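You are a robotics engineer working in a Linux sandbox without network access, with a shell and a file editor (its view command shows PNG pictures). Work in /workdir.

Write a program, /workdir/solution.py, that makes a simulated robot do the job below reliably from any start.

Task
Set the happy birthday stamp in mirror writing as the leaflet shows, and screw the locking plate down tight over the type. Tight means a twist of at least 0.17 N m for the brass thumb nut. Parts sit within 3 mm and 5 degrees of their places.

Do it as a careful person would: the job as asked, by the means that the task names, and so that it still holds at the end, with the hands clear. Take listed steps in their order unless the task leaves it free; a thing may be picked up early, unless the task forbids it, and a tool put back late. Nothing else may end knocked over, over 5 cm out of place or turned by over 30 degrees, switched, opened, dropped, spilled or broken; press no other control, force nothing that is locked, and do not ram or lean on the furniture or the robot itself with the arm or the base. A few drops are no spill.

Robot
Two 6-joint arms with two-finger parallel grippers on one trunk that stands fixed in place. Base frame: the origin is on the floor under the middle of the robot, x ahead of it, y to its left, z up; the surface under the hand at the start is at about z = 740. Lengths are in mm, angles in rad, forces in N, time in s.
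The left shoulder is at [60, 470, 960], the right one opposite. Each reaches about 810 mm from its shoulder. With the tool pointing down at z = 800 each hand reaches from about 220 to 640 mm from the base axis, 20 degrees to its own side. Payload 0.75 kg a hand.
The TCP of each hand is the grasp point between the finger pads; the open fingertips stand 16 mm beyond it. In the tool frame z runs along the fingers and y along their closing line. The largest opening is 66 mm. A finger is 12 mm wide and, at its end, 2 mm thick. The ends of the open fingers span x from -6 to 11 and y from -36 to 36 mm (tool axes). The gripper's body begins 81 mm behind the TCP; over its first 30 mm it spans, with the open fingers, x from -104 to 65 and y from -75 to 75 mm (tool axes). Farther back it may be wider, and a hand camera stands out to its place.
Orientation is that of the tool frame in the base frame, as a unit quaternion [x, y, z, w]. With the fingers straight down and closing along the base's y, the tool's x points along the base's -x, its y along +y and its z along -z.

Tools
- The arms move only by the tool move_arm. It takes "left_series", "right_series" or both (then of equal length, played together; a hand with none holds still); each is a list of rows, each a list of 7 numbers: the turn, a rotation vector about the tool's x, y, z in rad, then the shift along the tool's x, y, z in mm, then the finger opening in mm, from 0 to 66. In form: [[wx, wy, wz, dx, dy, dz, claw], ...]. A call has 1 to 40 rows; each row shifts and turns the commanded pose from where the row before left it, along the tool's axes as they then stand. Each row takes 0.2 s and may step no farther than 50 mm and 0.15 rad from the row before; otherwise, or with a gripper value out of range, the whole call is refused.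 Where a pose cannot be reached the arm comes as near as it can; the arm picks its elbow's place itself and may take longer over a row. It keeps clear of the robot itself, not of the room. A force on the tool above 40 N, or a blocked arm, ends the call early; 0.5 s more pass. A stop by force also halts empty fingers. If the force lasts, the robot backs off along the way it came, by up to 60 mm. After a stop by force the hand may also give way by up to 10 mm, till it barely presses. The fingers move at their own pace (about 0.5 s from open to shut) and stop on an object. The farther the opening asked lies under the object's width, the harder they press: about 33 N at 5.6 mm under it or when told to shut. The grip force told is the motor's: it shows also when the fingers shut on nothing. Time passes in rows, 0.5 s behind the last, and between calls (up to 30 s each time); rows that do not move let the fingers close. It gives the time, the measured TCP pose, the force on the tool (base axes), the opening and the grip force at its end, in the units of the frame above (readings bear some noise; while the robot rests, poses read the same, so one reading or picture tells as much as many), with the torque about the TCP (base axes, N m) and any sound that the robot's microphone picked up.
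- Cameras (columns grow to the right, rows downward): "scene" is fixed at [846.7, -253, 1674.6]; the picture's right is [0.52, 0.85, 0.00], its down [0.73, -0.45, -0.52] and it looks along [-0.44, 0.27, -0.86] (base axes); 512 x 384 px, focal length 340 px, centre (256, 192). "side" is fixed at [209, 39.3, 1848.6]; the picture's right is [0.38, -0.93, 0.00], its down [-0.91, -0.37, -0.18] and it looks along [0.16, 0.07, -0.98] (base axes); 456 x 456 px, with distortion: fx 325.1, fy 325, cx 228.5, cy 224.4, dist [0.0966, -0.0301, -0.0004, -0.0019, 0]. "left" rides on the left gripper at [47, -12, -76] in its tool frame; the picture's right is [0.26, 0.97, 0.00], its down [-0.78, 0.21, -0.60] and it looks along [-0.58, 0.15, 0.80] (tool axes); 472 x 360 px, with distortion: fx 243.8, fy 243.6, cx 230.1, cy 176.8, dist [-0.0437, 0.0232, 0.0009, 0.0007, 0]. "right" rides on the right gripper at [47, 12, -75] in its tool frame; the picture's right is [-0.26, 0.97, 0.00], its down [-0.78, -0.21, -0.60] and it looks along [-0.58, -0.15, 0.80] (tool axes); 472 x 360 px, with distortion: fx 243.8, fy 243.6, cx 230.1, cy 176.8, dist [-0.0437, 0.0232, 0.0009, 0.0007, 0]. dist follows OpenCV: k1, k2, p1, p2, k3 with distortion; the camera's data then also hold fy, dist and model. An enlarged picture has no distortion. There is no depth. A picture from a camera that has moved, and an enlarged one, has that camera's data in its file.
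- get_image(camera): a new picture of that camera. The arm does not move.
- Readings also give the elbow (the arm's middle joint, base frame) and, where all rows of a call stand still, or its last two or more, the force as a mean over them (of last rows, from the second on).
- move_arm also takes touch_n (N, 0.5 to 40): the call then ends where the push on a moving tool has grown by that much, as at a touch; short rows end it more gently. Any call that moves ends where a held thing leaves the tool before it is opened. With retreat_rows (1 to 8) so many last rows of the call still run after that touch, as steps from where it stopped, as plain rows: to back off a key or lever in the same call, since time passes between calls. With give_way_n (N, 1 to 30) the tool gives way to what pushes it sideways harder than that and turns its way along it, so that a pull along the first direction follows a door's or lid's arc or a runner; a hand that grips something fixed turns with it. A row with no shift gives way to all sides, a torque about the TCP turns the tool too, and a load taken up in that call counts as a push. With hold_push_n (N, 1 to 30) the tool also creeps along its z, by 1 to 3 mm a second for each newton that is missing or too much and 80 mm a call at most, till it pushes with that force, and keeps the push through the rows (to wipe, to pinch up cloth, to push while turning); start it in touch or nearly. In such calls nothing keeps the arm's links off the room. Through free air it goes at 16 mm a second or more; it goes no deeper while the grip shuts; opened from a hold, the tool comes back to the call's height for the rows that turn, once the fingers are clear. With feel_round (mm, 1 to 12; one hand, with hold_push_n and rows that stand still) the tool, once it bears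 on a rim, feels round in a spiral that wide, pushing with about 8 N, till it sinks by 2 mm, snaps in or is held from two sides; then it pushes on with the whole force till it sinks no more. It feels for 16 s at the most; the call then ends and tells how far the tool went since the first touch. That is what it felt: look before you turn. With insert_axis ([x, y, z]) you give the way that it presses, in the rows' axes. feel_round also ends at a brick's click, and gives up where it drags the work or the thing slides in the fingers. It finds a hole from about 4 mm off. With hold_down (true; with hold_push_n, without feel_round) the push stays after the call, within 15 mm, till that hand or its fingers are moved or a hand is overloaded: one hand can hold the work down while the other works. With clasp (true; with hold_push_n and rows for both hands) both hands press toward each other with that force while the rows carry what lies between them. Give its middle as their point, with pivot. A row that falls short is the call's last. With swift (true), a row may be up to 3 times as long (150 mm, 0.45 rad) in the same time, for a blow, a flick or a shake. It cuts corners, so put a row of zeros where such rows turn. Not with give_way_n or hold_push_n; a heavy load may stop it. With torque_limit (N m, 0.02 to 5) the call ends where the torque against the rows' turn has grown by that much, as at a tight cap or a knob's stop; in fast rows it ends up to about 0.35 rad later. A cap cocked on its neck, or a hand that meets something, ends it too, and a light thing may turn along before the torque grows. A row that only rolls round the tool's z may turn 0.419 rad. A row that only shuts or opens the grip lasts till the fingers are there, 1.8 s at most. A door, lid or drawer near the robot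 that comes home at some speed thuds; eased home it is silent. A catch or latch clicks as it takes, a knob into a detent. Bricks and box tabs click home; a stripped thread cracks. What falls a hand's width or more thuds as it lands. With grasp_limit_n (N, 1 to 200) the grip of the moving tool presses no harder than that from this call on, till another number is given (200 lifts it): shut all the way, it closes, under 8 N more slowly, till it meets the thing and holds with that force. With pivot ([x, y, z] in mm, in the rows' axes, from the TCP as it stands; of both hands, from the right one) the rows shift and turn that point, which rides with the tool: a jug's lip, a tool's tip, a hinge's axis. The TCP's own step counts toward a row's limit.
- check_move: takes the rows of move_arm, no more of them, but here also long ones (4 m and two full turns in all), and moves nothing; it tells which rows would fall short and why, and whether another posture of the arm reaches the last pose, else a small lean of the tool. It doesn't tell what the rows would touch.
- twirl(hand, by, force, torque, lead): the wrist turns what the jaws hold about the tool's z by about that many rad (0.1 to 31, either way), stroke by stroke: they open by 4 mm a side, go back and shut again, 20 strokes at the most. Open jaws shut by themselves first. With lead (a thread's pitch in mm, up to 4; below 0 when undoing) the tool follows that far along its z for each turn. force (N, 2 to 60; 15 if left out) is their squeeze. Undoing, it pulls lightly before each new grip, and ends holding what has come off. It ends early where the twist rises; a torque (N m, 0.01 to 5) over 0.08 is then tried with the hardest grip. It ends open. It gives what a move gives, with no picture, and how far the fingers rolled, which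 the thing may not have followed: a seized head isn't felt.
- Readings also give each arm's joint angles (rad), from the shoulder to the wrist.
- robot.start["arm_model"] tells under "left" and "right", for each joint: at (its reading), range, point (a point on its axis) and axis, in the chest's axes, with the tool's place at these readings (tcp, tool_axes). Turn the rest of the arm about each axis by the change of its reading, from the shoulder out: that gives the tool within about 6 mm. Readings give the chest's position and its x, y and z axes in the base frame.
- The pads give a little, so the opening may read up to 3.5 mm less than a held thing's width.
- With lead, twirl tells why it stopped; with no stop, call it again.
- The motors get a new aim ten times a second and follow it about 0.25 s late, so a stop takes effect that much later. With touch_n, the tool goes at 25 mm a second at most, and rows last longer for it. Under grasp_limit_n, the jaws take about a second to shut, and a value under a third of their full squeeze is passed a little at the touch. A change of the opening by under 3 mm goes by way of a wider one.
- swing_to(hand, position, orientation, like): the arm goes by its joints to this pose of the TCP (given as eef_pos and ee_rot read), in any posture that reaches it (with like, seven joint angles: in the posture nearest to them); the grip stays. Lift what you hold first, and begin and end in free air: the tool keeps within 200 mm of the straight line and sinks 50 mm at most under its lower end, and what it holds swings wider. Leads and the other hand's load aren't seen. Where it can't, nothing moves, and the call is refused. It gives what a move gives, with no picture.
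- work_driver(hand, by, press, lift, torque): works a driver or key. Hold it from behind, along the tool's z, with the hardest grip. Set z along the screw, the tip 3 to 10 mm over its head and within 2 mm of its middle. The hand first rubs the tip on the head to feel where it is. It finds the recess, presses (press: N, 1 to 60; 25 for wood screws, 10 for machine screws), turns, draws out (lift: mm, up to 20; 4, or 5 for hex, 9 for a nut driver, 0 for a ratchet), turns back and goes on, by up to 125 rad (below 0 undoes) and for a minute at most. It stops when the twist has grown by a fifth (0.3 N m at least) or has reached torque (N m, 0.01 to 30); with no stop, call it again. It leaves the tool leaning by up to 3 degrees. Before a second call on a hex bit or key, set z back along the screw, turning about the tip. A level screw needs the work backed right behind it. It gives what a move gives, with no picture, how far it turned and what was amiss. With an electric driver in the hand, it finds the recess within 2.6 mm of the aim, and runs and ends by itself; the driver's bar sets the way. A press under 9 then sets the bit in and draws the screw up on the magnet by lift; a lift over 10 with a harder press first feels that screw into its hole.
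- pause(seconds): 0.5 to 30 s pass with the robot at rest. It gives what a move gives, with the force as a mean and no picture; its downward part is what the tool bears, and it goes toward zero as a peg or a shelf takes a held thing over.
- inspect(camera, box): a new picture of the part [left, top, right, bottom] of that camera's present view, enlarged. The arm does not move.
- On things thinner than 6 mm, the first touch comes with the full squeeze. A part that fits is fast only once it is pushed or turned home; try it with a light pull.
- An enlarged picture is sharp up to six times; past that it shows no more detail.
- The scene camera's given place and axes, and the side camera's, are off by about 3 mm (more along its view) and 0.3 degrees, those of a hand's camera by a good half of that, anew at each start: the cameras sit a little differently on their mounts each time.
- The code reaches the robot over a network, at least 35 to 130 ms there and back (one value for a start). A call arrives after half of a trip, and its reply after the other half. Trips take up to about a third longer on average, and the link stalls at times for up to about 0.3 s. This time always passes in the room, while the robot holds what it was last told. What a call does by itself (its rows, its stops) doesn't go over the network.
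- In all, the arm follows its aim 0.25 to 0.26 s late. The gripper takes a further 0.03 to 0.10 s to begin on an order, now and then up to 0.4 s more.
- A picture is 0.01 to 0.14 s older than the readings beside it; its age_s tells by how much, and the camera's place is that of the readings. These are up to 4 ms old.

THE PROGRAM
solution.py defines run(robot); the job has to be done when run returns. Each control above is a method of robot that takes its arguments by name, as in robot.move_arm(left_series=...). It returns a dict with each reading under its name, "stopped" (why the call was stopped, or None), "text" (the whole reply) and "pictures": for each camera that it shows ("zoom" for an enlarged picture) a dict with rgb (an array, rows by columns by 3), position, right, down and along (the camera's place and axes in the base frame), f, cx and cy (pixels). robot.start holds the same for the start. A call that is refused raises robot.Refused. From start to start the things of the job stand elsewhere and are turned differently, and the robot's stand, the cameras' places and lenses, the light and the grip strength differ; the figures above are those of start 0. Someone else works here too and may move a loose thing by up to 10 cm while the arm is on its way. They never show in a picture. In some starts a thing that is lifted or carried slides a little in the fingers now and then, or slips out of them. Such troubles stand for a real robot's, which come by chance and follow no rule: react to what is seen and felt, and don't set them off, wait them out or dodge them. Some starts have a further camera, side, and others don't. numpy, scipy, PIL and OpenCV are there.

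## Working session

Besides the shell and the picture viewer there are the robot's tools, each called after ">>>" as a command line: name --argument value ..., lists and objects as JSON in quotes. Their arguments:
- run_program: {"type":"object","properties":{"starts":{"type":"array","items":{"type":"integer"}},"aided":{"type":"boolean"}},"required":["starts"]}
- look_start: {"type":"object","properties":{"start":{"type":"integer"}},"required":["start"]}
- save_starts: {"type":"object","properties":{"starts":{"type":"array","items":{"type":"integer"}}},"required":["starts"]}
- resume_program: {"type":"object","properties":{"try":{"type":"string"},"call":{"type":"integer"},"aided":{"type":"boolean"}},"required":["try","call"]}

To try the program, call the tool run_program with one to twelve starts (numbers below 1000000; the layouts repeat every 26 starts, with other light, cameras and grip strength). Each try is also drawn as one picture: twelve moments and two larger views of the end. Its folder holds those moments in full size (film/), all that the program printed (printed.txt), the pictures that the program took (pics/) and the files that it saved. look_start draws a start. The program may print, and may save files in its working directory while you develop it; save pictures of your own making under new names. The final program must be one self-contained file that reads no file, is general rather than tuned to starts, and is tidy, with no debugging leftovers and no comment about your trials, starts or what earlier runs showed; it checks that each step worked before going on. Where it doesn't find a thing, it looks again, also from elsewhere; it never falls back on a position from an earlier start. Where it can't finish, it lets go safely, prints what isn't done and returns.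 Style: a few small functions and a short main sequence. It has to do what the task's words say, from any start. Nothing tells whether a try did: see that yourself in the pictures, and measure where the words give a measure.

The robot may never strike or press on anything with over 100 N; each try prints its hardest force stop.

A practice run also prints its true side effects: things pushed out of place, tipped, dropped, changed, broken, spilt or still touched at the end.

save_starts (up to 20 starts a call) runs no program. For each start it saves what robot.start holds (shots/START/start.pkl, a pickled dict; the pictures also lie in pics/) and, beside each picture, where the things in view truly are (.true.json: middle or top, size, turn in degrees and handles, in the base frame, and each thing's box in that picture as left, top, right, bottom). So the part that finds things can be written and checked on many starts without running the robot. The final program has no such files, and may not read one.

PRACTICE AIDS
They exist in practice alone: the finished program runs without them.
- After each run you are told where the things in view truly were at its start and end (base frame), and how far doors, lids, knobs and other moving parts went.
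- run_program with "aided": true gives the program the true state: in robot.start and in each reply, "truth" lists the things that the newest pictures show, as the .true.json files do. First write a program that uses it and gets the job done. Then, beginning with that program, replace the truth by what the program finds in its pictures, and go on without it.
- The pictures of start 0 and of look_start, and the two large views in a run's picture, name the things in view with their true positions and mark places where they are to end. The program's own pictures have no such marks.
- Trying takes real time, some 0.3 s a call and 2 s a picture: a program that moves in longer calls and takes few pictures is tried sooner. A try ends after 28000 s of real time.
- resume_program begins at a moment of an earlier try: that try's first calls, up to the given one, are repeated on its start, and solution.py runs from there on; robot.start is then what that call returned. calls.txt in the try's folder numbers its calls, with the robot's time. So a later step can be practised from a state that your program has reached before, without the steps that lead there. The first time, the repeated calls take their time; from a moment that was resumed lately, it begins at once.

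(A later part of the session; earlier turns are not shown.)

```bash
cd /workdir; cat src/i_skills.py
```

```text
# ---------------------------------------------------------------- taking and putting

def refit(shape, view, pose, reach, spread):
    """A thing up to `reach` mm from where it is expected: how well it is seen, and its pose."""
    scale = view.focal / norm(pose[:3, 3] - view.pose[:3, 3])
    found = [fit(shape, view, start, spread) for start in [pose] + search(shape, view, [pose], 4 * round(reach * scale / 4), 4, 1)]
    return best(found if shape is PLATE else [(likeness(shape, view, pose), pose) for _, pose in found])


def settle(arm, pose, claw=None):
    """Moves the tool straight to a pose and takes out what is left sideways with the wrist."""
    for _ in range(2):
        arm.line(pose, claw)
        tip = apply(arm.pose, 12 * Z)
        miss = apply(pose, 12 * Z) - tip
        say("  settle", miss)
        if abs(miss[2]) < 2:
            break
        if abs(miss[2]) > 5:
            arm.resync()
    if norm(miss[:2]) > 1.3:
        arm.play([arm.aim + arm.trim(tip, miss)])


def check_load(bench, view, loose=False):
    """Measures how the load sits in the fingers, more freely if it may sit `loose`; False if it is gone."""
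    arm, load = bench.load
    if arm.gap < 8:
        say("  GONE", arm.gap)
        back = (bench.lost - arm.pose[:3, 3])[:2]
        bench.load, bench.lost = None, np.r_[arm.pose[:2, 3] + back / max(1, norm(back) / 30), BOARD]
        return False
    bench.lost = arm.pose[:3, 3]
    pose, axes, pivot = arm.pose @ load.pose, arm.pose[:3, :3], arm.pose @ shift(2, 0, 12)
    if load.shape is TYPE:
        view.hide(apply(pose, corners_of([(-9, -8, 8), (9, 8, 34)])), False)

    def rated(score, seen):
        sure, name, _ = read_glyph(view, seen, [load.name]) if load.name in STROKES else (0, None, None)
        return score * (min(1, sure / 0.62) if name else 1), seen

    def merit(found):
        return evidence(load.shape, view, found[1]) - min(1000 * norm(untwist(inv(pose) @ found[1])[3:]) ** 2, 30)

    spread = (2, 1, 2, 0.012, 0.015, 0.012) if loose else (0.4, 0.3, 0.4, 0.006, 0.012, 0.006)
    score, seen = rated(*fit(load.shape, view, pose, spread, axes=axes))
    if score < 0.45 or loose:
        angles = np.arange(-24, 25, 1.5 if load.shape is PLATE else 4) if score < 0.45 else [0]
        poses = search(load.shape, view, [pivot @ spin(Y * angle) @ inv(pivot) @ pose for angle in rad(angles)], 32, 4, 4)
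        others = [rated(*fit(load.shape, view, p, (3, 3, 3, 0.012, 0.04, 0.012), axes=axes)) for p in poses]
        others = [(s, p) for s, p in others if s > max(score + 0.1 * (not loose), 0.5) and abs((p - pose)[:3, 3] @ axes[:, 1]) < 3]
        score, seen = max([(score, seen)] + others, key=merit)
    say("  held", score, deg(inv(pose) @ seen), arm.gap)
    if score > 0.4:
        load.pose = inv(arm.pose) @ seen
    return True


def look_again(bench, arm, thing, pose):
    """Checks from close by that a thing is at a pose, and enters it as it is seen. False if it is not there."""
    view = bench.look_at(arm, apply(pose, thing.shape.middle), 1 if thing.shape is PLATE else 1.5)
    score, seen = refit(thing.shape, view, pose, 12, (8, 8, 6, 0.04, 0.04, 0.1))
    note("hover", view, [(thing.shape, seen)], score)
    say("  hover", score, deg(inv(pose) @ seen))
    bench.things = [other for other in bench.things if other is not thing]
    there = score > (0.23 if leans(pose) else 0.35)
    if there:
        thing.score = 0
        bench.update(thing, view, score, seen)
    elif thing.shape is PLATE:
        thing.pose = bench.locate(PLATE, pose, "plate")
    else:
        bench.observe(view)
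        return False
    bench.things.append(thing)
    return there


def free_neighbour(bench, thing):
    """The type or nut that stands close beside a thing, if there is one; one in the holder counts as loose from now on."""
    seated = {Thing(TYPE, bench.holder @ part.pose, part.name): part for part in bench.placed if not bench.covered()}
    others = [t for t in [*bench.things, *seated] if t is not thing and t.shape is not PLATE and norm(t.middle() - thing.middle()) < 38]
    other = min(others, key=lambda t: norm(t.middle() - thing.middle()), default=None)
    if other in seated:
        bench.place([part for part in bench.placed if part is not seated[other]])
        bench.things.append(other)
    return other


def pick(bench, thing, goals, may_clear=True):
    """Takes a thing, or what is in its way. Gives where it is to go and whether that is a goal; None if the hand stays empty."""
    for _ in range(4):
        cost, arm, tool, k, destination, final = plan(bench, thing, goals)
        say("plan", thing.name, thing.middle().round(), arm.name, cost, final, "tilt", np.degrees(np.arccos(-tool[2, 2])), k)
        cramp = strain(bench, bench.relief(thing), tool[None], GRASPS[thing.shape].widths[[k]], 10).min() if cost > 35 else 0
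        other = cramp > 35 and may_clear and thing.shape is not PLATE and free_neighbour(bench, thing)
        if other:
            return pick(bench, other, [], False)
        if cramp > 110 or not np.isfinite(cost):
            bench.things.remove(thing)
            return None
        bench.travel(arm, backed(tool), 66)
        before, name = thing.pose, thing.name
        if not look_again(bench, arm, thing, before) or thing.name != name:
            return None
        change = untwist(inv(before) @ thing.pose)
        tool = thing.pose @ inv(before) @ tool
        if norm(change[:3]) < 10 and norm(change[3:]) < 0.12 and arm.solve(tool, 0) is not None:
            break
    grasps, lying, bench.origin = GRASPS[thing.shape], thing.pose, thing.pose
    width, grasp = grasps.widths[k], grasps.poses[k]
    if thing.shape is PLATE:
        settle(arm, shift(0, 0, 10) @ tool)
    settle(arm, tool, opening(width, 9.5))
    arm.grip(0)
    if abs(arm.gap + 1 - width) > 2.5:
        say("  missed", arm.gap)
        bench.failures.append(tool)
        arm.grip(opening(width, 9.5))
        arm.line(backed(arm.pose))
        bench.things.remove(thing)
        return None
    held, grip = inv(arm.pose) @ lying, apply(grasp, (2, 0, 10))
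    turn = rot(np.cross(held[:3, :3] @ grasp[:3, 1], Y)) @ held[:3, :3]
    thing.pose, bench.load = frame(turn, apply(held, grip) * [1, 0, 1]) @ shift(*-grip), (arm, thing)
    if thing.shape is not PLATE or final:
        arm.line(shift(0, 0, PLATE_HOVER if thing.shape is PLATE else HOVER) @ arm.pose)
        view = bench.look_at(arm, apply(arm.pose, 16 * Z), 1 if thing.shape is PLATE else 2)
        kept = check_load(bench, view, True)
        note("lifted", view, [(thing.shape, arm.pose @ thing.pose)])
        if not kept:
            thing.pose = lying
            return None
    bench.things.remove(thing)
    return destination, final


def let_go(arm, play):
    """Opens the fingers by `play` a side and draws the hand back."""
    arm.grip(min(66, arm.gap + 2 * play + 1.2))
    arm.line(backed(arm.pose))


def put_down(bench, pose):
    """Sets the load down, or slides the plate on its battens, and looks how it lies."""
    arm, load = bench.load
    pose, settled = (pose, pose) if load.shape is PLATE else resting_place(bench, pose)
    if load.shape is not PLATE or norm((arm.pose @ load.pose - pose)[:3, 3]) > 60:
        bench.travel(arm, shift(0, 0, HOVER) @ pose @ inv(load.pose))
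        if not check_load(bench, bench.look_at(arm, apply(arm.pose, 16 * Z), 2)):
            return
        if load.shape is not PLATE:
            pose, settled = resting_place(bench, settled)
            if norm((arm.pose @ load.pose - pose)[:2, 3]) > 20:
                bench.travel(arm, shift(0, 0, HOVER) @ pose @ inv(load.pose))
    arm.line(shift(0, 0, 1.5 if load.shape is PLATE else -3) @ pose @ inv(load.pose), pace=12)
    say("  put", deg(inv(pose) @ arm.pose @ load.pose))
    load.pose, bench.load, bench.lost = settled, None, settled[:3, 3]
    let_go(arm, 8)
    arm.grip(66)
    look_again(bench, arm, load, settled)


# ---------------------------------------------------------------- fitting parts to the holder

def track_holder(bench, view, point, anew=False, turn=1.5):
    """Measures the holder, which may have shifted, or turned about a point by some degrees. False if it is not seen.

    `anew` means that it has been out of sight, so that it may be far off.
    """
    stamp, old, lift = bench.stamp, bench.holder, 1.5 if anew else 0.7
    poses = [shift(*point) @ spin(Z * angle) @ shift(*-point) @ old for angle in rad(np.arange(-turn, turn + 0.1, 1.5))]
    poses = [old] + glide(stamp, view, poses, 8, 8, 1, 4) + (glide(stamp, view, [old], 105, 12, 1.5, 3) if anew else [])
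    found = [fit(stamp, view, pose, (2, 2, lift, 0.008, 0.008, 0.02), (4, 3, 2, 2)) for pose in poses]

    def moved(pose):
        return apply(pose @ inv(old), point) - point

    score, holder = max(found, key=lambda f: evidence(stamp, view, f[1]) - min(0.6 * norm(moved(f[1])), 8) - (moved(f[1])[2] / lift) ** 2)
    say("  holder", score, deg(inv(old) @ holder))
    if score < 0.35 or norm(moved(holder)) > 11:
        return False
    bench.holder = level(holder, holder[2, 3])
    return True


def relocate(bench):
    bench.holder = level(bench.locate(bench.stamp, bench.holder, "holder"), BOARD)


def view_holder(bench, x, slant=0):
    """Measures the holder afresh in a picture from above of the place `x` along it, and gives that picture."""
    for _ in range(3):
        point = apply(bench.holder, (x, 0, 30))
        view = bench.view_from_above(point, 190, 1.5, heading(bench.holder) % np.pi - np.pi / 2, slant)
        if view:
            view.blocks = []
            seen = track_holder(bench, view, point, True, 6)
            view.blocks = [(bench.holder, bench.stamp.boxes)]
            note("above", view, [(bench.stamp, bench.holder)])
            if seen:
                return view
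        relocate(bench)
    raise GaveUp("the holder is not to be seen")


def sight(bench, goal, zoom, anew=False):
    """Takes a picture and gives the load's pose relative to its goal, or None if the load or the holder is gone."""
    arm, load = bench.load
    view = bench.look_at(arm, apply(arm.pose, 30 * Z), zoom)
    if not check_load(bench, view, anew):
        return None
    pose, view.blocks = arm.pose @ load.pose, []
    view.cover(load.shape, pose, 0.8)
    seen = track_holder(bench, view, pose[:3, 3], anew)
    say("   load", deg(inv(bench.holder @ goal) @ pose))
    note("sight", view, [(load.shape, pose), (bench.stamp, bench.holder)], 0, arm.name, arm.joints, arm.aim, goal)
    return untwist(inv(bench.holder @ goal) @ pose) if seen else None


def over(bench, goal, height, aside=0):
    """The tool's pose that holds the load above its goal."""
    return bench.holder @ shift(aside, 0, height) @ goal @ inv(bench.load[1].pose)


def arrive(bench, goal, height, zoom, aside=0):
    """Brings the load above its goal and gives its offset from it; looks for the holder if that has been moved."""
    arm = bench.load[0]
    for _ in range(3):
        bench.travel(arm, over(bench, goal, height, aside))
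        offset = sight(bench, goal, zoom, True)
        if offset is not None or not bench.load:
            return offset
        relocate(bench)
    return None


def press_in(bench, goal, offset, entry, depth, radius, sway=0.0):
    """Lowers the load, now at `offset` from its goal, to the height `entry` and works it `depth` down from there."""
    arm, load = bench.load
    foot = (arm.pose @ load.pose)[:3, 3]
    arm.wiggle_down(foot, apply(bench.holder @ goal, entry * Z) - foot, -offset[5] * (load.shape is not NUT), depth, radius, sway)


def insert(bench, goal):
    """Lowers the held type into its pocket, steering by the hand's camera. True if it is in."""
    arm, entry, pressed, inside = bench.load[0], RIM - FLOOR, 0, 0
    aside = 3 * np.sign([goal[0, 3] - t.pose[0, 3] for t in bench.placed if norm(t.pose[:3, 3] - goal[:3, 3]) < 20]).sum()
    offset = arrive(bench, goal, HOVER + 2, 1.2, aside)
    for _ in range(12):
        if offset is None or offset[2] > entry + 7 and arm.solve(over(bench, goal, entry), 0.5) is None:
            return False
        if offset[2] < 3.5 and norm(offset[:2]) < 2.2:
            if offset[2] < 1.8 or inside:
                return True
            press_in(bench, goal, offset, offset[2], 4, 1.2)
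            inside += 1
        elif offset[2] > entry + 7 or norm(offset[:2]) > 4.5 or pressed % 2:
            if offset[2] < entry + 3:
                arm.line(over(bench, goal, entry + 14, aside / 2))
            arm.line(over(bench, goal, entry + 3.5, aside / 3))
            pressed += pressed % 2
        else:
            press_in(bench, goal, offset, entry, 5, 2.4 + 0.2 * pressed, 0.004 * pressed)
            pressed += 1
        offset = sight(bench, goal, 1.6)
    return False


def line_up(bench, goal, height):
    """Steers the load by the wrist till the shoulder alone would sink it to `height` over its goal. Gives its offset."""
    arm, load = bench.load
    for k in range(8):
        offset = sight(bench, goal, 1.1)
        if offset is None:
            return None
        foot = (arm.pose @ load.pose)[:3, 3]
        miss = apply(bench.holder @ goal, height * Z) - foot
        change = arm.trim(foot, miss, -offset[5], -miss[2]) * [0, 0, 0, 1, 1, 1]
        step = arm.rates(foot) @ change
        say("  line", step[:3] @ bench.holder[:3, :3], step[5] * 1000)
        if (abs(np.r_[step[:3] @ bench.holder[:3, :2], step[5]]) < np.array([0.9, 0.5, 0.006]) * (1 + k / 6)).all():
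            break
        arm.nudge(change)
    return offset


def lay_plate(bench, goal):
    """Lowers the held plate over the types and studs; lifts it and begins anew where it sticks. True if it is down."""
    if len(bench.placed) < len(POCKETS):
        return False
    arm, load = bench.load
    offset, gate = arrive(bench, goal, PLATE_HOVER, 1.1), TYPE_TOP - 2 - goal[2, 3]
    for _ in range(6):
        if offset is None:
            return False
        lowering = np.eye(6)[1] / -arm.rates((arm.pose @ load.pose)[:3, 3])[2, 1]
        arm.follow([arm.solutions(over(bench, goal, gate)[None])[0][0] - 10 * lowering], pace=15)
        arm.nudge(np.zeros(6))
        offset = line_up(bench, goal, gate)
        if offset is None:
            return False
        ease, stuck = arm.aim - arm.joints, 0
        arm.nudge(lowering * (offset[2] - gate + 2), 5)
        offset = sight(bench, goal, 1.1)
        while offset is not None and offset[2] > 2.5 and stuck < (3 if norm(offset[:2]) < 3.5 else 1):
            height, through = offset[2], offset[2] + goal[2, 3] < STUD_TOP - 4
            press_in(bench, goal, offset, height, height + 2 if through else 6, 1.3 + 0.4 * stuck, 0.006 + 0.002 * stuck)
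            arm.relax(ease)
            offset = sight(bench, goal, 1.1)
            stuck = stuck + 1 if offset is not None and offset[2] > height - 2 else 0
        if offset is None or offset[2] < 4.5:
            return offset is not None
        arm.line(shift(0, 0, gate + 22 - offset[2]) @ arm.pose)
        offset = sight(bench, goal, 1.1, True)
    return False


def start_nut(bench, goal):
    """Puts the held nut on a stud and gives it a first turn. True if it has slipped over the stud's end."""
    arm, pressed = bench.load[0], 0
    offset = arrive(bench, goal, 25, 1.3)
    for _ in range(12):
        if offset is None:
            return False
        if offset[2] < -3.5 and norm(offset[:2]) < 4.5:
            arm.roll(2.75, 0.4, 0, torque_limit=0.08)
            bench.load = None
            return True
        if offset[2] > 7 or norm(offset[:2]) > 4 or pressed % 2:
            if offset[2] < 3:
                arm.line(shift(0, 0, 14) @ arm.pose)
            arm.line(over(bench, goal, 4))
            pressed += pressed % 2
        else:
            press_in(bench, goal, offset, 0, 5, 1.8 + 0.2 * pressed)
            pressed += 1
        offset = sight(bench, goal, 1.3)
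    return False


# ---------------------------------------------------------------- screwing

def see_nut(bench, arm, x, height):
    """Looks at the nut on the stud at `x`, expected at a height. Gives its pose, or None if it is not there."""
    stud = bench.holder @ shift(x, 0, height)
    view = arm.look(stud[:3, 3], 1.2)
    score, nut = refit(NUT, view, stud, 9, (3, 3, 3, 0.02, 0.02, 0.01))
    view.cover(NUT, nut, 1)
    tracked = track_holder(bench, view, stud[:3, 3], turn=9)
    note("nut", view, [(NUT, nut), (bench.stamp, bench.holder)], score)
    say("  nut", score, deg(inv(bench.holder) @ nut), deg(inv(arm.pose) @ nut)[:3])
    if score < 0.3 or tracked and norm((nut - bench.holder @ shift(x, 0, 0))[:2, 3]) > 7:
        return None
    return nut


def centre_on_nut(bench, arm, x, height):
    """Brings the open fingers round the nut, just clear of the plate. Gives the nut's height, or None if it is not seen."""
    for attempt in range(7):
        nut = see_nut(bench, arm, x, height)
        if nut is not None:
            height, tip = np.clip((inv(bench.holder) @ nut)[2, 3], NUT_SEAT, STUD_TOP), apply(arm.pose, 12 * Z)
            miss = apply(nut, 7 * Z) - tip
            if norm(miss[:2]) < 4.5 and abs(miss[2]) < 9:
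                deep = -3 - attempt / 4 < miss[2] < 1.8 + attempt / 2 + np.clip(height - NUT_SEAT - 1.5, 0, 3)
                arm.nudge(arm.trim(tip, miss * (norm(miss[:2]) > 1.2), 0, -miss[2] * (miss[2] < -1.5 or not deep)))
                if deep:
                    return height
                continue
        point = apply(bench.holder, (x, 0, height + 7)) if nut is None else tip + miss
        tool = frame(rot(np.cross(arm.pose[:3, 2], -Z)) @ arm.pose[:3, :3], point) @ shift(0, 0, -12)
        arm.line(shift(0, 0, 18) @ arm.pose, 46)
        arm.line(shift(0, 0, 18) @ tool)
        if nut is not None:
            settle(arm, tool, 40)
    return None


def run_down(bench, arm, x, height):
    """Spins the nut down its stud, nearly a turn at a stroke, until it meets the plate. False if there is no nut."""
    stops = met = 0
    for _ in range(20):
        arm.roll(-2.75, 0.4, 40)
        height = centre_on_nut(bench, arm, x, height)
        if height is None:
            return False
        stopped = arm.roll(2.75, 0.4 if height > NUT_SEAT + 3 and not stops else 0.145, 0, torque_limit=0.07)["stopped"]
        stops, met = (stops + 1, met + 1) if stopped else (stops, 0)
        say("  stroke", arm.rolled(), arm.gap, arm.torque)
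        if met and height < NUT_SEAT + 1.5 * met:
            return True
    raise GaveUp("a nut does not run down its stud")


def grip_stud(bench, arm, x, upright):
    """Takes hold of a stud or the nut on it; if `upright`, with the tool vertical and its slim side toward the other stud."""
    pose, grasps = shift(x, 0, NUT_SEAT + (0.8 if upright else 2)), GRASPS[NUT]
    for _ in range(3):
        costs, tools = rate(bench, bench.relief(), NUT, bench.holder @ pose, 8)
        costs = costs[bench.arms.index(arm)] + (10 * grasps.final + 100 * np.sign(x) * grasps.poses[:, 0, 0] if upright else 0)
        k = np.argmin(costs)
        if not np.isfinite(costs[k]):
            raise GaveUp("a stud is out of reach")
        bench.fly(arm, backed(tools[k]), 66)
        if track_holder(bench, arm.look(apply(bench.holder, pose[:3, 3]), 1.1), tools[k][:3, 3], True, 6):
            settle(arm, bench.holder @ pose @ grasps.poses[k], 42)
            if upright and centre_on_nut(bench, arm, x, NUT_SEAT) is None:
                raise GaveUp("a nut is not to be seen on its stud")
            arm.grip(0)
            say("  stud", arm.name, arm.gap, arm.rolled(), k)
            if arm.gap > (20 if upright else 3):
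                return
            let_go(arm, 20)
        elif not any(other.gap < 30 for other in bench.arms):
            relocate(bench)
    raise GaveUp("a stud could not be gripped")


def regrip(bench, arm, x, start):
    """Lets go of a nut, rolls the hand back to `start` and takes hold of the nut afresh."""
    for _ in range(3):
        arm.roll(start, 0.4, 40)
        if centre_on_nut(bench, arm, x, NUT_SEAT) is None:
            raise GaveUp("a nut is not to be seen on its stud")
        arm.grip(0)
        if arm.gap > 21.5:
            return
    raise GaveUp("a nut could not be gripped")


def tighten(bench, arm, x, starts):
    """Turns a nut on, stroke by stroke, until its twist stops the hand or wrings it off. Gives the angle; both hands keep hold."""
    angle = 0
    for _ in range(40):
        regrip(bench, arm, x, starts[arm])
        begin, gap = arm.rolled(), arm.gap
        stopped = arm.roll(starts[arm] + STROKE, 0.1, 0, torque_limit=TWIST)["stopped"]
        angle, slid = angle + arm.rolled() - begin, gap - arm.gap
        say("  twist", arm.name, _, gap, arm.gap, arm.rolled() - begin, arm.partner.gap, bool(stopped))
        resists = "torque" in (stopped or "") or slid > 2.5
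        if arm.partner.gap < 21:
            regrip(bench, arm.partner, -x, starts[arm.partner])
        elif resists:
            if slid > 0.7:
                regrip(bench, arm, x, starts[arm])
            return angle
    raise GaveUp("a nut does not get tight")
```

```bash
cd /workdir; cat src/j_main.py
```

```text
# ---------------------------------------------------------------- the job

def get_bearings(bench):
    """Finds holder, plate, board and leaflet, and calibrates both arms."""
    robot, arms, middle = bench.robot, bench.arms, np.array([490.0, 20, BOARD])
    for arm in arms:
        arm.resync()
        arm.go_home()
    for _ in range(3):
        close, wide = fixed_views(robot, middle, 480), fixed_views(robot, middle + 130 * X, 900)
        holder = seek(arms, close, "holder", HOLDER, middle - 30 * X, np.arange(0, 360, 2.5), 160)
        plate = seek(arms, close, "plate", PLATE, middle + (95, 0, 8), np.arange(0, 180, 2.5), 160)
        board = level(seek(arms, wide, "board", WORK_BOARD, middle, np.arange(-12, 13), 140), BOARD)
        leaflet = seek(arms, wide, "leaflet", LEAFLET, apply(board, 200 * X), np.arange(-25, 26), 90, spin(-Y * rad(60)))
        bench.holder = calibrate(arms, level(holder, BOARD))
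        if bench.holder is not None:
            error = shift(*(bench.holder - holder)[:2, 3], 0)
            bench.board, bench.battens, bench.leaflet = error @ board, error @ level(plate, BOARD + 8), error @ leaflet
            bench.things, bench.lost = [Thing(PLATE, bench.battens, "plate")], bench.holder[:3, 3]
            say("cal", deg(bench.holder), STATE["resid"].std(0), len(STATE["resid"]))
            return
    raise GaveUp("the hands do not see the holder clearly")


def survey(bench):
    """Looks over the whole table afresh for types and nuts."""
    bench.things, bench.failures = [thing for thing in bench.things if thing.shape is PLATE], []
    for point in bench.tiles():
        bench.visit(point)
    bench.clear_doubts()
    say("survey", len(bench.things), *[f"{t.name}{t.middle().round().astype(int).tolist()}{np.degrees(np.arccos(t.pose[2, 2])):.0f}" for t in bench.things])


def find(bench, name, goal):
    """The loose part of that name, else a type that is unread or misread; but first whatever lies on the holder or is missing."""
    def candidates():
        names, wanted = [t.name for t in bench.things + bench.placed], sum(LEAFLET_STEPS, [])
        return ([t for t in bench.things if t.shape is not PLATE and bench.ground(t.middle()) > BOARD]
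                or [t for t in bench.things if t.name == name]
                or [t for t in bench.things if t.shape is TYPE and name in STROKES and names.count(t.name) > wanted.count(t.name)
                    and (t.name is None or t.tries < 2)])

    def complete():
        return bench.count() >= bench.known and candidates()

    if name == "plate" and not any(thing.shape is PLATE for thing in bench.things):
        bench.things.append(Thing(PLATE, bench.locate(PLATE, frame(bench.battens[:3, :3], bench.lost), name), name))
    if not complete():
        view_holder(bench, 0)
    bench.look_round(complete)
    bench.known = bench.count()
    if not candidates():
        raise GaveUp(f"no {name} is to be seen")
    shoulder = min((arm.shoulder for arm in bench.arms), key=lambda shoulder: norm(shoulder - goal))
    return min(candidates(), key=lambda t: norm(t.middle() - shoulder) + 1000 * (t.name not in (name, None)) * (t.tries + t.pose[2, 2]))


def fetch(bench, name, goals):
    """Gets a part into a hand that can bring it to one of the goals (in the holder's frame). Gives that goal."""
    for _ in range(18):
        thing = find(bench, name, apply(bench.holder, goals[0][:3, 3]))
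        bench.lost, thing.tries = thing.middle(), thing.tries + 1
        move = pick(bench, thing, [bench.holder @ goal for goal in goals if thing.name == name])
        if move and move[1]:
            return inv(bench.holder) @ move[0]
        if move:
            put_down(bench, move[0])
    raise GaveUp(f"the {name} could not be taken")


def set_aside(bench):
    """Lifts the load, if there is one, off the holder and puts it down on a free place."""
    if bench.load:
        arm, load = bench.load
        arm.line(shift(0, 0, HOVER) @ arm.pose)
        upright = standing(load.shape, rot(Z * heading(arm.pose @ load.pose)), free_spots(bench, bench.relief())[0])
        put_down(bench, bench.origin if load.shape is PLATE else upright)


def sits(bench, view, part):
    """Whether a picture shows a part in its place in the holder."""
    place = bench.holder @ part.pose
    score, seen = refit(part.shape, view, place, 3, (3, 3, 3, 0.03, 0.03, 0.03))
    sure, name, turned = read_glyph(view, seen) if part.shape is TYPE else (0, None, seen)
    offset = untwist(inv(place) @ (turned if sure > 0.62 else seen))
    say("SET", part.name, score, deg(inv(place) @ seen), sure, name)
    clear = name == part.name if sure > 0.62 else score > (0.5 if part.shape is PLATE else 0.35)
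    return clear and norm(offset[:2]) < 2.6 and abs(offset[2]) < 4.8 and norm(offset[3:]) < 0.08


def is_seated(bench, arm, part):
    """Checks that a part which the hand has just let go of is in its place; looks from farther off if in doubt."""
    point = apply(bench.holder, part.middle())
    view = arm.look(point, 1.2)
    view.blocks = [(bench.holder @ part.pose, part.shape.boxes)]
    track_holder(bench, view, point)
    view.blocks = [(bench.holder, bench.stamp.boxes)]
    note("set", view, [(part.shape, bench.holder @ part.pose)])
    return sits(bench, view, part) or sits(bench, view_holder(bench, part.pose[0, 3]), part)


def mount(bench, name, goals, lower, seat):
    """Brings a part over one of its goals and `lower`s it there. True if it ends in its place, at the height `seat`."""
    checkpoint(bench)
    goal = fetch(bench, name, goals)
    arm, load = bench.load
    if lower(bench, goal):
        part, bench.load = Thing(load.shape, shift(*goal[:2, 3], seat), name), None
        let_go(arm, 5.5)
        if is_seated(bench, arm, part):
            bench.place(bench.placed + [part])
            return True
    set_aside(bench)
    if load.shape is TYPE:
        bench.doubts.append(apply(bench.holder @ goal, TYPE.middle))
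    return False


def turned(pose, count):
    return [pose @ spin(Z * 2 * np.pi * k / count) for k in range(count)]


def proofread(bench):
    """Strikes off the types that do not stand in their pockets. True if there are none."""
    doubtful = [part for part in bench.placed if part.shape is TYPE]
    for slant, x in itertools.product((0, 20), (-36, 36)):
        near = [part for part in doubtful if abs(part.pose[0, 3] - x) < 40]
        if near:
            view = view_holder(bench, x, slant)
            doubtful = [part for part in doubtful if part not in near or not sits(bench, view, part)]
    bench.place([part for part in bench.placed if part not in doubtful])
    for part in doubtful:
        bench.lost = apply(bench.holder, part.middle())
        bench.doubts.append(bench.lost)
    return not doubtful


def set_types(bench):
    """Fills the pockets in the leaflet's order, each step from between the arms outward, until all types stand right."""
    pockets = iter(POCKETS)
    order = [pair for step in LEAFLET_STEPS for pair in sorted(zip(step, pockets), key=lambda pair: abs(apply(bench.holder, (*pair[1], 0))[1]))]
    for _ in range(40):
        empty = [(name, pocket) for name, pocket in order if bench.is_empty(pocket)]
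        if empty:
            name, pocket = empty[0]
            seated = mount(bench, name, turned(shift(*pocket, FLOOR), 2 if name in SYMMETRIC else 1), insert, FLOOR)
            if not seated:
                proofread(bench)
        elif proofread(bench):
            return
    raise GaveUp("not all types stand in their pockets")


def studs(bench):
    """Each arm with the stud on its side."""
    return list(zip(bench.arms, sorted(STUDS, key=lambda x: apply(bench.holder, x * X)[1])))


def draw_near(bench):
    """Slides each end of the holder toward the robot until the hand on that side can stand upright over its stud."""
    for arm, x in studs(bench) * 3:
        span = (apply(bench.holder, x * X) - arm.shoulder)[:2]
        if norm(span) > 586:
            bench.park(arm)
            grip_stud(bench, arm, x, False)
            arm.line(shift(np.sqrt(578 ** 2 - span[1] ** 2) - span[0], 0, 0) @ arm.pose, pace=8)
            pivot = bench.holder @ shift(-x, 0, 0)
            stud = apply(inv(pivot) @ arm.pose, 12 * Z)
            bench.holder = pivot @ spin(Z * np.arctan(stud[1] / stud[0])) @ shift(x, 0, 0)
            let_go(arm, 15)
            stud = apply(bench.holder, x * X)
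            if not track_holder(bench, arm.look(stud, 1.1), stud, True, 6):
                relocate(bench)
            for thing in list(bench.things):
                if thing.shape is not PLATE and (abs(apply(inv(bench.holder), thing.middle())[:2]) < (141, 49)).all():
                    bench.things.remove(thing)
                    bench.lost = thing.middle() - 25 * X


def nut_height(bench, x):
    """How high a nut sits on the stud at `x`, or None if there is none."""
    view = view_holder(bench, x)
    view.blocks = []
    score, nut = best(refit(NUT, view, bench.holder @ shift(x, 0, NUT_SEAT + up), 5, (3, 3, 5, 0.02, 0.02, 0.01)) for up in (0, 7))
    place = (inv(bench.holder) @ nut)[:3, 3]
    say("has nut", score, place)
    return place[2] if score > 0.35 and norm(place[:2] - (x, 0)) < 5 else None


def screw_on(bench, x):
    """Gets a nut onto the stud at `x` and runs it down to the plate."""
    others = [part for part in bench.placed if part.shape is not NUT or part.pose[0, 3] != x]
    if others != bench.placed and nut_height(bench, x):
        return
    bench.place(others)
    for _ in range(6):
        draw_near(bench)
        checkpoint(bench)
        height = nut_height(bench, x) if x in bench.begun else None
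        if height is None:
            goal = fetch(bench, "nut", turned(shift(x, 0, STUD_TOP), 12))
            arm, height, bench.begun = bench.load[0], STUD_TOP - 7, bench.begun | {x}
            if not start_nut(bench, goal):
                set_aside(bench)
                continue
        else:
            arm = next(arm for arm, stud in studs(bench) if stud == x)
            bench.park(arm)
            grip_stud(bench, arm, x, True)
        down = run_down(bench, arm, x, height)
        let_go(arm, 5.5)
        if down:
            return bench.place(bench.placed + [Thing(NUT, shift(x, 0, NUT_SEAT), "nut")])
    raise GaveUp("a nut would not go onto its stud")


def cover(bench):
    """Lays the plate over the types, which are checked again whenever it had to be put back."""
    for _ in range(5):
        draw_near(bench)
        if mount(bench, "plate", turned(shift(0, 0, PLATE_SEAT + 3.5), 2), lay_plate, PLATE_SEAT):
            return
        if any(thing.shape is PLATE and bench.ground(thing.middle()) <= BOARD for thing in bench.things):
            set_types(bench)
    raise GaveUp("the plate would not go over the types")


def lock(bench):
    """Tightens the nuts by turns, each while the other hand holds the other, until neither gives any more."""
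    draw_near(bench)
    checkpoint(bench)
    for arm, x in studs(bench):
        grip_stud(bench, arm, x, True)
    starts, firm = {arm: np.clip(arm.rolled() - STROKE / 2, -2.8, 2.8 - STROKE) for arm in bench.arms}, 0
    for arm, x in studs(bench) * 12:
        angle = tighten(bench, arm, x, starts)
        firm = 0 if angle > STROKE + 0.1 else firm + (3 if angle < 0.45 else 2)
        if firm >= 12:
            probe(bench, starts)
            return
    raise GaveUp("the nuts are not sure to be tight")


def withdraw(bench):
    """Puts down what is held, opens the hands and takes them away from the work."""
        set_aside(bench)
    bench.load, low = None, [arm for arm in bench.arms if arm.pose[2, 3] < BOARD + 70]
    for arm in low:
        arm.grip(min(66, arm.gap + 18))
    for arm in low:
        arm.line(backed(arm.pose))
    if bench.board is not None:
        bench.park()


def work(bench):
    """Does what is still to be done."""
    if bench.board is None:
        get_bearings(bench)
    else:
        view_holder(bench, 0)
    if len(bench.placed) < len(POCKETS) + 1 + len(STUDS):
        survey(bench)
    if not bench.covered():
        set_types(bench)
        cover(bench)
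    for x in sorted(STUDS, key=lambda x: x not in bench.begun):
        screw_on(bench, x)
    lock(bench)
```

```bash
cd /workdir; cat src/a_geom.py src/c_things.py src/d_arm.py
```

```text
import contextlib
import itertools

import cv2
import numpy as np
from scipy.optimize import least_squares
from scipy.spatial.transform import Rotation

X, Y, Z = np.eye(3)
DOWN = np.diag([-1.0, 1.0, -1.0])
rad, norm = np.radians, np.linalg.norm


class GaveUp(Exception):
    pass


# ---------------------------------------------------------------- poses (4 x 4, mm)

def rot(vector):
    return cv2.Rodrigues(np.asarray(vector, float))[0]


def frame(turn=np.eye(3), place=(0, 0, 0)):
    pose = np.eye(4)
    pose[:3, :3], pose[:3, 3] = turn, place
    return pose


def shift(*place):
    return frame(place=place)


def spin(vector):
    return frame(rot(vector))


def inv(pose):
    return frame(pose[:3, :3].T, -pose[:3, :3].T @ pose[:3, 3])


def apply(pose, points):
    return np.asarray(points, float) @ pose[:3, :3].T + pose[:3, 3]


def twist(step):
    return frame(rot(step[3:]), step[:3])


def untwist(pose):
    turn = pose[:3, :3]
    sine = (turn - turn.T)[[2, 0, 1], [1, 2, 0]] / 2
    angle = np.arctan2(norm(sine), (np.trace(turn) - 1) / 2)
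    vector = sine / np.sinc(angle / np.pi) if angle < 3 else cv2.Rodrigues(turn.copy())[0].ravel()
    return np.r_[pose[:3, 3], vector]


def heading(pose):
    return np.arctan2(pose[1, 0], pose[0, 0])


# ---------------------------------------------------------------- the things

TABLE, BOARD = 740, 749
FLOOR, RIM, PLATE_SEAT, NUT_SEAT, STUD_TOP, TYPE_TOP = 12, 17, 19, 23, 38, 45.5        # heights in the holder
TWIST, STROKE = 0.22, 1.3        # N m that a tight nut has to withstand, and rad that it is turned at a time
LEAFLET_STEPS = [["leaf", "flower", "H", "A", "P"], ["P", "Y", "flower", "leaf"], ["B", "I", "R", "T"], ["H", "D", "A", "Y"]]
POCKETS = [((n - 1) * 8.4 - i * 16.8, y) for n, y in ((9, 16.8), (8, -16.8)) for i in range(n)]
STUDS = (112, -112)
STROKES = {
    "P": [[(4, -5), (4, 5), (-1.5, 5), (-3.5, 3.7), (-3.5, 0.7), (-1.5, -0.5), (4, -0.5)]],
    "Y": [[(-4, 5), (0, -0.2), (4, 5)], [(0, -0.2), (0, -5)]],
    "B": [[(-1.5, 0.3), (-4, -1.3), (-4, -3.4), (-2, -5), (4, -5), (4, 5), (-1.5, 5), (-3.2, 3.6), (-3.2, 1.5), (-1.5, 0.3),
           (4, 0.3)]],
    "I": [[(-2.6, 5), (2.6, 5)], [(0, 5), (0, -5)], [(-2.6, -5), (2.6, -5)]],
    "H": [[(-4, -5), (-4, 5)], [(4, -5), (4, 5)], [(-4, 0), (4, 0)]],
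    "A": [[(-4.1, -5), (0, 5), (4.1, -5)], [(-2.7, -2), (2.7, -2)]],
    "R": [[(4, -5), (4, 5), (-1.5, 5), (-3.5, 3.7), (-3.5, 0.8), (-1.5, -0.4), (4, -0.4)], [(-0.3, -0.5), (-4, -5)]],
    "T": [[(-4, 5), (4, 5)], [(0, 5), (0, -5)]],
    "D": [[(4, -5), (4, 5), (-0.5, 5), (-4, 2.3), (-4, -2.3), (-0.5, -5), (4, -5)]],
    "leaf": [[(x * (1 - y * y / 25), y) for y in range(-5, 6)] for x in (-2.6, -1.2, 1.2, 2.6)],
    "flower": [[(x, y)] + [(x + u, y + v) for u, v, _ in circle(1, 0)] for x, y, _ in circle(3.5, 0, n=12)[1::2] + [(0, 0, 0)]]}
INKS = {"flower": (0.5, -1, 0.4), "leaf": (-1, 0.7, -0.1)}        # how their colours stand out, in log RGB
SYMMETRIC = ("H", "I", "leaf", "flower")

TYPE_BOXES = np.array([[(-6.9, -10.85, 0), (6.9, 10.85, 5.9)], [(-6.9, -7.4, 5.9), (6.9, 7.4, 29.6)],
                       [(-6.1, -6.6, 29.6), (6.1, 6.6, 31.6)]])
TYPE_LINES = box_lines(TYPE_BOXES[1]) + rectangle(-6.1, 6.1, -6.6, 6.6, 31.6)
TYPE = Shape(box_lines(TYPE_BOXES[0]) + TYPE_LINES, TYPE_BOXES, 1.5)
TIPPED = shift(6.2, 0, FLOOR + 7) @ spin(-Y * rad(62))        # a type that has fallen over in its pocket
NUT_PARTS = [(6.8, 0, 4), (12, 4, 14)]        # hub and disc: radius, bottom, top
NUT = Shape([line for radius, z in [(3.9, 0), (6.8, 0), (12, 4), (12, 14), (3.9, 14)] for line in loop(circle(radius, z, n=int(3.4 * radius)))]
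            + [line for radius, low, high in NUT_PARTS for line in zip(circle(radius, low, n=24), circle(radius, high, n=24))],
            [[(-x, -y, low), (x, y, high)] for radius, low, high in NUT_PARTS for x, y, _ in circle(radius, 0, n=24)[1:6]], 2.5, is_round=True)
PLATE_TOP = (rectangle(-126, 126, -29, 29, 4) + rectangle(-76, 76, -29, 29, 4)[1::2]
             + [((-76, y, 4), (76, y, 4)) for y in (-24.9, -8.7, 8.7, 24.9)])
PLATE_BOXES = np.array([[(-126, -29, 0), (-76.2, 29, 4)], [(76.2, -29, 0), (126, 29, 4)], [(-126, -8.7, 0), (126, 8.7, 4)],
                        [(-126, 24.9, 0), (126, 29, 4)], [(-126, -29, 0), (126, -24.9, 4)]])
PLATE = Shape(PLATE_TOP + rectangle(-126, 126, -29, 29, 0) + [line for x in STUDS for line in loop(circle(3.9, 4, x, 8))],
              PLATE_BOXES, (5, 3, 3))
WORK_BOARD = Shape(rectangle(-160, 160, -340, 340, 0), [[(-160, -340, -9), (160, 340, 0)]], 8)
LEAFLET = Shape(rectangle(0, 297, -210, 210, 0) + rectangle(197, 229, 73, 194, 0) + rectangle(27, 60, -195, -73, 0)
                + rectangle(104, 140, 83, 200, 0), [[(0, -210, -3), (297, 210, 0)]], 6)


def stamp_with(parts):
    """The holder with the parts that are in it. The few edges across its length are marked more densely."""
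    lines = rectangle(-127, 127, -34.6, 34.6, RIM)[1:]
    boxes = [[(-127, -34.6, 0), (127, 34.6, RIM)]] + [[(x - 3, -3, RIM), (x + 3, 3, STUD_TOP)] for x in STUDS]
    stripe, free = rectangle(-99.2, 99.2, -34, -29.8, RIM + 0.5), set(POCKETS)
    for part in parts:
        place = part.pose[:3, 3]
        boxes += list(part.shape.boxes + place)
        free = {pocket for pocket in free if norm(place[:2] - pocket) > 1}
        lines += [line + place for line in (PLATE_TOP if part.shape is PLATE else TYPE_LINES)]
    signed = [(b, a) for y in (16.8, -16.8) for a, b in rectangle(-127, 127, y - 11.6, y + 11.6, RIM)[::2]]
    signed += [(b, a) for x, y in sorted(free) for a, b in rectangle(x - 7.65, x + 7.65, y - 11.6, y + 11.6, RIM)[1::2]]
    return Shape(lines, boxes, (7, 3, 6), signed + stripe + stripe[1::2] * 4)


HOLDER = stamp_with([])


# ---------------------------------------------------------------- the arms

JOINTS = [0, 1, 3, 4, 5, 6]
LINKS = np.array([(0, 0, 0), (59.55, 0, 300), (0, 0, 300), (0, 0, 0), (0, 0, 0), (0, 0, 199.7)])
SAG = np.array([0, 4.1, 3, 12, 8, 0]) * 1e-5           # rad per mm of the hand's lever
STRAIGHTEST = 0.375                                    # the least elbow reading that the arm follows well
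FRICTION = np.array([4.7, 11.6, 6.7, 1.3, 1.2, 6.5]) * 1e-3


def quaternion(pose):
    vector = untwist(pose)[3:]
    return [*map(float, vector * np.sinc(norm(vector) / 2 / np.pi) / 2), float(np.cos(norm(vector) / 2))]


class Arm:
    """One arm. Poses are true ones: `offset` and `mount` hold what calibration found."""

    def __init__(self, robot, name):
        model = robot.start["arm_model"][name]
        self.robot, self.name, self.side = robot, name, 1 if name == "right" else -1
        self.shoulder = np.add(model["point"][1], np.round(robot.start["chest position"]))
        self.limits = np.array(model["range"])[JOINTS].T
        self.offset, self.way, self.claw, self.parked, self.partner = np.zeros(6), np.zeros(6), 66, False, None
        self.read(robot.start)
        self.aim, self.lens = self.joints, robot.start["pictures"][name]
        self.mount = self.nominal_mount = inv(self.pose) @ camera_pose(self.lens)
        self.normal = np.tile(np.eye(2) * 2, (6, 1, 1))
        self.moment = 2 * np.c_[SAG * 300, FRICTION]

    def read(self, reply):
        self.joints = np.array(reply[self.name + "_joint angles"])[JOINTS]
        self.gap, self.pose = reply[self.name + "_finger_gap"], self.chain(self.joints + self.offset)[0]
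        self.torque = -self.chain(self.joints)[0][:3, 2] @ reply[self.name + "_wrist_torque"]
        return reply

    def chain(self, joints):
        """The tool's pose, and each joint's axis and place."""
        turn, place, axes, places = np.eye(3), self.shoulder, [], []
        for angle, axis, link in zip(joints, (Z * self.side, Y, Y, Z * self.side, Y, Z * self.side), LINKS):
            axes.append(turn @ axis)
            places.append(place)
            turn = turn @ rot(axis * angle)
            place = place + turn @ link
        return frame(turn, place), np.array(axes), np.array(places)

    def solutions(self, poses):
        """The joint readings for many tool poses, and the room left: mm of reach, or centiradians of a joint."""
        wrist, upper = poses[:, :3, 3] - LINKS[5, 2] * poses[:, :3, 2] - self.shoulder, norm(LINKS[1])
        span, crook = norm(wrist, axis=1), np.arctan2(LINKS[1, 0], LINKS[1, 2])
        reach = norm(upper * Z + rot(Y * (STRAIGHTEST + self.offset[2] - crook)) @ LINKS[2])
        waist, bend = np.arctan2(wrist[:, 1], wrist[:, 0]), np.arccos((np.minimum(span, reach) ** 2 - upper ** 2 - 9e4) / (600 * upper))
        lift = np.arccos(wrist[:, 2] / span) - np.arctan2(300 * np.sin(bend), upper + 300 * np.cos(bend))
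        hand = Rotation.from_euler("ZY", np.c_[waist, lift + bend]).inv().as_matrix() @ poses[:, :3, :3]
        joints = np.c_[self.side * waist, lift - crook, bend + crook, self.side * np.arctan2(hand[:, 1, 2], hand[:, 0, 2]),
                       np.arccos(hand[:, 2, 2]), self.side * np.arctan2(hand[:, 2, 1], -hand[:, 2, 0])] - self.offset
        angles = np.c_[joints - self.limits[0], self.limits[1] - joints, 1.8 - abs(joints[:, 3]), joints[:, 4] - 0.25]
        return joints, np.c_[reach - span, span - 130, 100 * angles - 3].min(1)

    def solve(self, pose, margin=1):
        joints, room = self.solutions(pose[None])
        return joints[0] if room[0] > margin else None

    def drag(self, joints):
        """What pulls each joint off its aim: the hand's lever and the way it last turned."""
        pose, axes, places = self.chain(joints)
        return np.c_[np.cross(axes, apply(pose, -110 * Z) - places)[:, 2] / 300, self.way]

    def gains(self):
        return np.linalg.solve(self.normal, self.moment[..., None])[..., 0]

    def play(self, aims, claw=None, **options):
        """Sends joint aims as rows, one row each unless it is too long. A stop changes the commanded poses of both hands."""
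        self.claw, self.parked, rows = self.claw if claw is None else float(claw), False, []
        for start, end in zip([self.aim, *aims], aims):
            step = untwist(inv(self.chain(start)[0]) @ self.chain(end)[0])
            n = 1 + int(max(norm(step[:3]) / 48, norm(step[3:]) / (0.145 if any((end - start)[:5]) else 0.41)))
            rows += [[*(np.r_[step[3:], rot(-step[3:] * k / n) @ step[:3]] / n).round(7).tolist(), self.claw] for k in range(n)]
        self.aim = aims[-1]
        for i in range(0, len(rows), 40):
            reply = self.partner.read(self.read(self.robot.move_arm(**{self.name + "_series": rows[i:i + 40]}, **options)))
            if reply["stopped"]:
                say("stopped", reply["stopped"])
                self.resync()
                self.partner.resync()
                break
        return reply

    def follow(self, path, claw=None, pace=40):
        """Goes through joint readings, easing out, with aims that allow for sag and friction."""
        path = np.array([self.joints, *path])
        fine = np.concatenate([np.linspace(a, b, 4, endpoint=False) for a, b in zip(path, path[1:])] + [path[-1:]])
        poses = [self.chain(joints)[0] for joints in fine]
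        steps = np.array([untwist(inv(a) @ b) for a, b in zip(poses, poses[1:])])
        rows = np.r_[0, np.cumsum(np.maximum(norm(steps[:, :3], axis=1) / pace, norm(steps[:, 3:], axis=1) / 0.125))]
        ease = min(1, rows[-1]) * np.array([0.4, 0.1, 0])
        marks = np.r_[np.linspace(0, max(rows[-1] - 1, 0), int(np.ceil(rows[-1])))[1:], rows[-1] - ease]
        gains, anchor, aims = self.gains(), self.joints.copy(), []
        for joints in np.array([np.interp(marks, rows, column) for column in fine.T]).T:
            turning = abs(joints - anchor) > 0.002
            self.way[turning], anchor[turning] = np.sign(joints - anchor)[turning], joints[turning]
            if not aims:
                aims.append(self.joints + (self.drag(self.joints) * gains).sum(1))
            aims.append(joints + (self.drag(joints) * gains).sum(1))
        if self.play(aims, claw)["stopped"]:
            return
        if abs(self.joints - path[-1]).max() > (0.022 if pace >= 40 else 0.05):
            say("resync", pace, (self.joints - path[-1]) * 1e3)
            self.resync()
            if pace >= 40:
                self.follow(path[-1:], pace=15)
        elif pace >= 40:
            drag = self.drag(self.joints) * (abs(path[-1] - path[-2]) > 0.01)[:, None]
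            self.normal += drag[:, :, None] * drag[:, None]
            self.moment += drag * (self.aim - self.joints)[:, None]

    def straight(self, start, end):
        """Joint readings along the straight line between two tool poses, as far as it is in reach."""
        step = untwist(inv(start) @ end)
        n = 1 + int(max(norm(step[:3]) / 12, norm(step[3:]) / 0.1))
        joints, room = self.solutions(np.array([start @ twist(step * k / n) for k in range(1, n + 1)]))
        return list(joints[room > -8]) or [self.joints]

    def line(self, pose, claw=None, pace=15):
        self.follow(self.straight(self.pose, pose), claw, pace)

    def rates(self, point):
        """How a point on the tool shifts and turns with each joint."""
        _, axes, places = self.chain(self.joints + self.offset)
        return np.c_[np.cross(axes, point - places), axes].T

    def trim(self, point, step, turn=0.0, sink=0.0):
        """Joint changes that move a point on the tool sideways and turn it, by the wrist, and sink it, by the shoulder."""
        rates, change = self.rates(point), np.zeros(6)
        change[1] = -sink / rates[2, 1]
        change[3:] = np.linalg.solve(rates[[0, 1, 5], 3:], np.r_[step[:2], turn] - rates[[0, 1, 5], 1] * change[1])
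        return np.clip(change, -0.08, 0.08)

    def nudge(self, change, rows=1):
        """Turns joints by small amounts, against their friction, and leaves them all at ease so that none creeps on."""
        friction, way = self.gains()[:, 1], np.sign(change) * (abs(change) > 0.001)
        start, self.way = self.aim - self.way * friction, np.zeros(6)
        pushed = np.linspace(start, start + change, rows + 1)[1:] + way * friction
        return self.play([*pushed, pushed[-1], start + change])

    def relax(self, ease):
        """Stops pressing: the aims come to where the joints are, but for `ease`, by which they differ in free air."""
        self.way = np.zeros(6)
        return self.play([self.joints + ease])

    def wiggle_down(self, point, miss, turn, depth, radius, sway):
        """Moves a point on the tool by `miss`, then presses it `depth` deeper while the wrist circles for the opening."""
        start = self.aim + self.trim(point, miss, turn, -miss[2])
        start[1] += (1 - self.way[1]) * self.gains()[1, 1]
        self.way[1], sink, aims = 1, self.trim(point, 0 * X, 0, depth), [(self.aim + start) / 2, start]
        for k in range(15):
            size, share = min(1, (k + 2) / 8, (14 - k) / 2), np.full(6, k / 14)
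            share[1] = min(1, (k + 1) * 1.7 / depth)
            aims.append(start + sink * share + size * self.trim(point, rot(Z * k * 1.05) @ X * radius, sway * np.sin(k * 1.7)))
        return self.play(aims)

    def rolled(self):
        return self.aim[5] * self.side

    def roll(self, angle, step, claw, **options):
        """Sets the fingers, then turns the last joint alone to `angle`, counted clockwise from above."""
        change = (angle - self.rolled()) * self.side
        turns = np.linspace(0, change, 1 + int(np.ceil(abs(change) / step)))
        return self.play([self.aim + np.eye(6)[5] * turn for turn in turns], claw, **options)

    def resync(self):
        """Sets the commanded pose anew to where the arm is, as rows only tell its changes."""
        self.way = np.zeros(6)
        self.aim = self.joints + (self.drag(self.joints) * self.gains()).sum(1)
        pose, like = self.chain(self.aim)[0], np.insert(self.aim, 2, 0).tolist()
        with contextlib.suppress(self.robot.Refused):
            self.read(self.robot.swing_to(hand=self.name, position=pose[:3, 3].tolist(), orientation=quaternion(pose), like=like))

    def grip(self, claw):
        self.play([self.aim] * 2, claw)

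    def look(self, point, zoom):
        """An enlarged picture round a point, with the fingers masked."""
        camera = self.pose @ self.mount
        reply = self.robot.inspect(camera=self.name, box=zoom_box(self.lens, camera, point, zoom))
        view = View(reply["pictures"]["zoom"], camera)
        for side, part in itertools.product((1, -1), FINGER):
            view.hide(apply(self.pose, (part + Y * (self.gap / 2 + 0.3)) * [1, side, 1]))
        return view

    def vantage(self, point, distance, yaw=0.0, slant=0):
        """The steepest pose in reach, from `slant` degrees on, from which the camera sees a point above the fingers."""
        home = np.cross(Z, self.shoulder - point)
        for lean in rad(np.arange(slant, 70, 5)):
            turn = rot(home / norm(home) * lean) @ rot(Z * yaw) @ np.array([Y, X, -Z])
            pose = frame(turn, point) @ shift(0, 0, -distance) @ spin(-0.4 * X) @ inv(self.mount)
            if self.solve(pose, 8) is not None:
                return pose
        return None

    def home(self):
        return frame(DOWN, self.shoulder + [200, -40 * self.side, 40])

    def go_home(self):
        """Parks the hand, which has to be high above the table."""
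        self.follow([self.solve(self.home())], 66)
        self.parked = True
```

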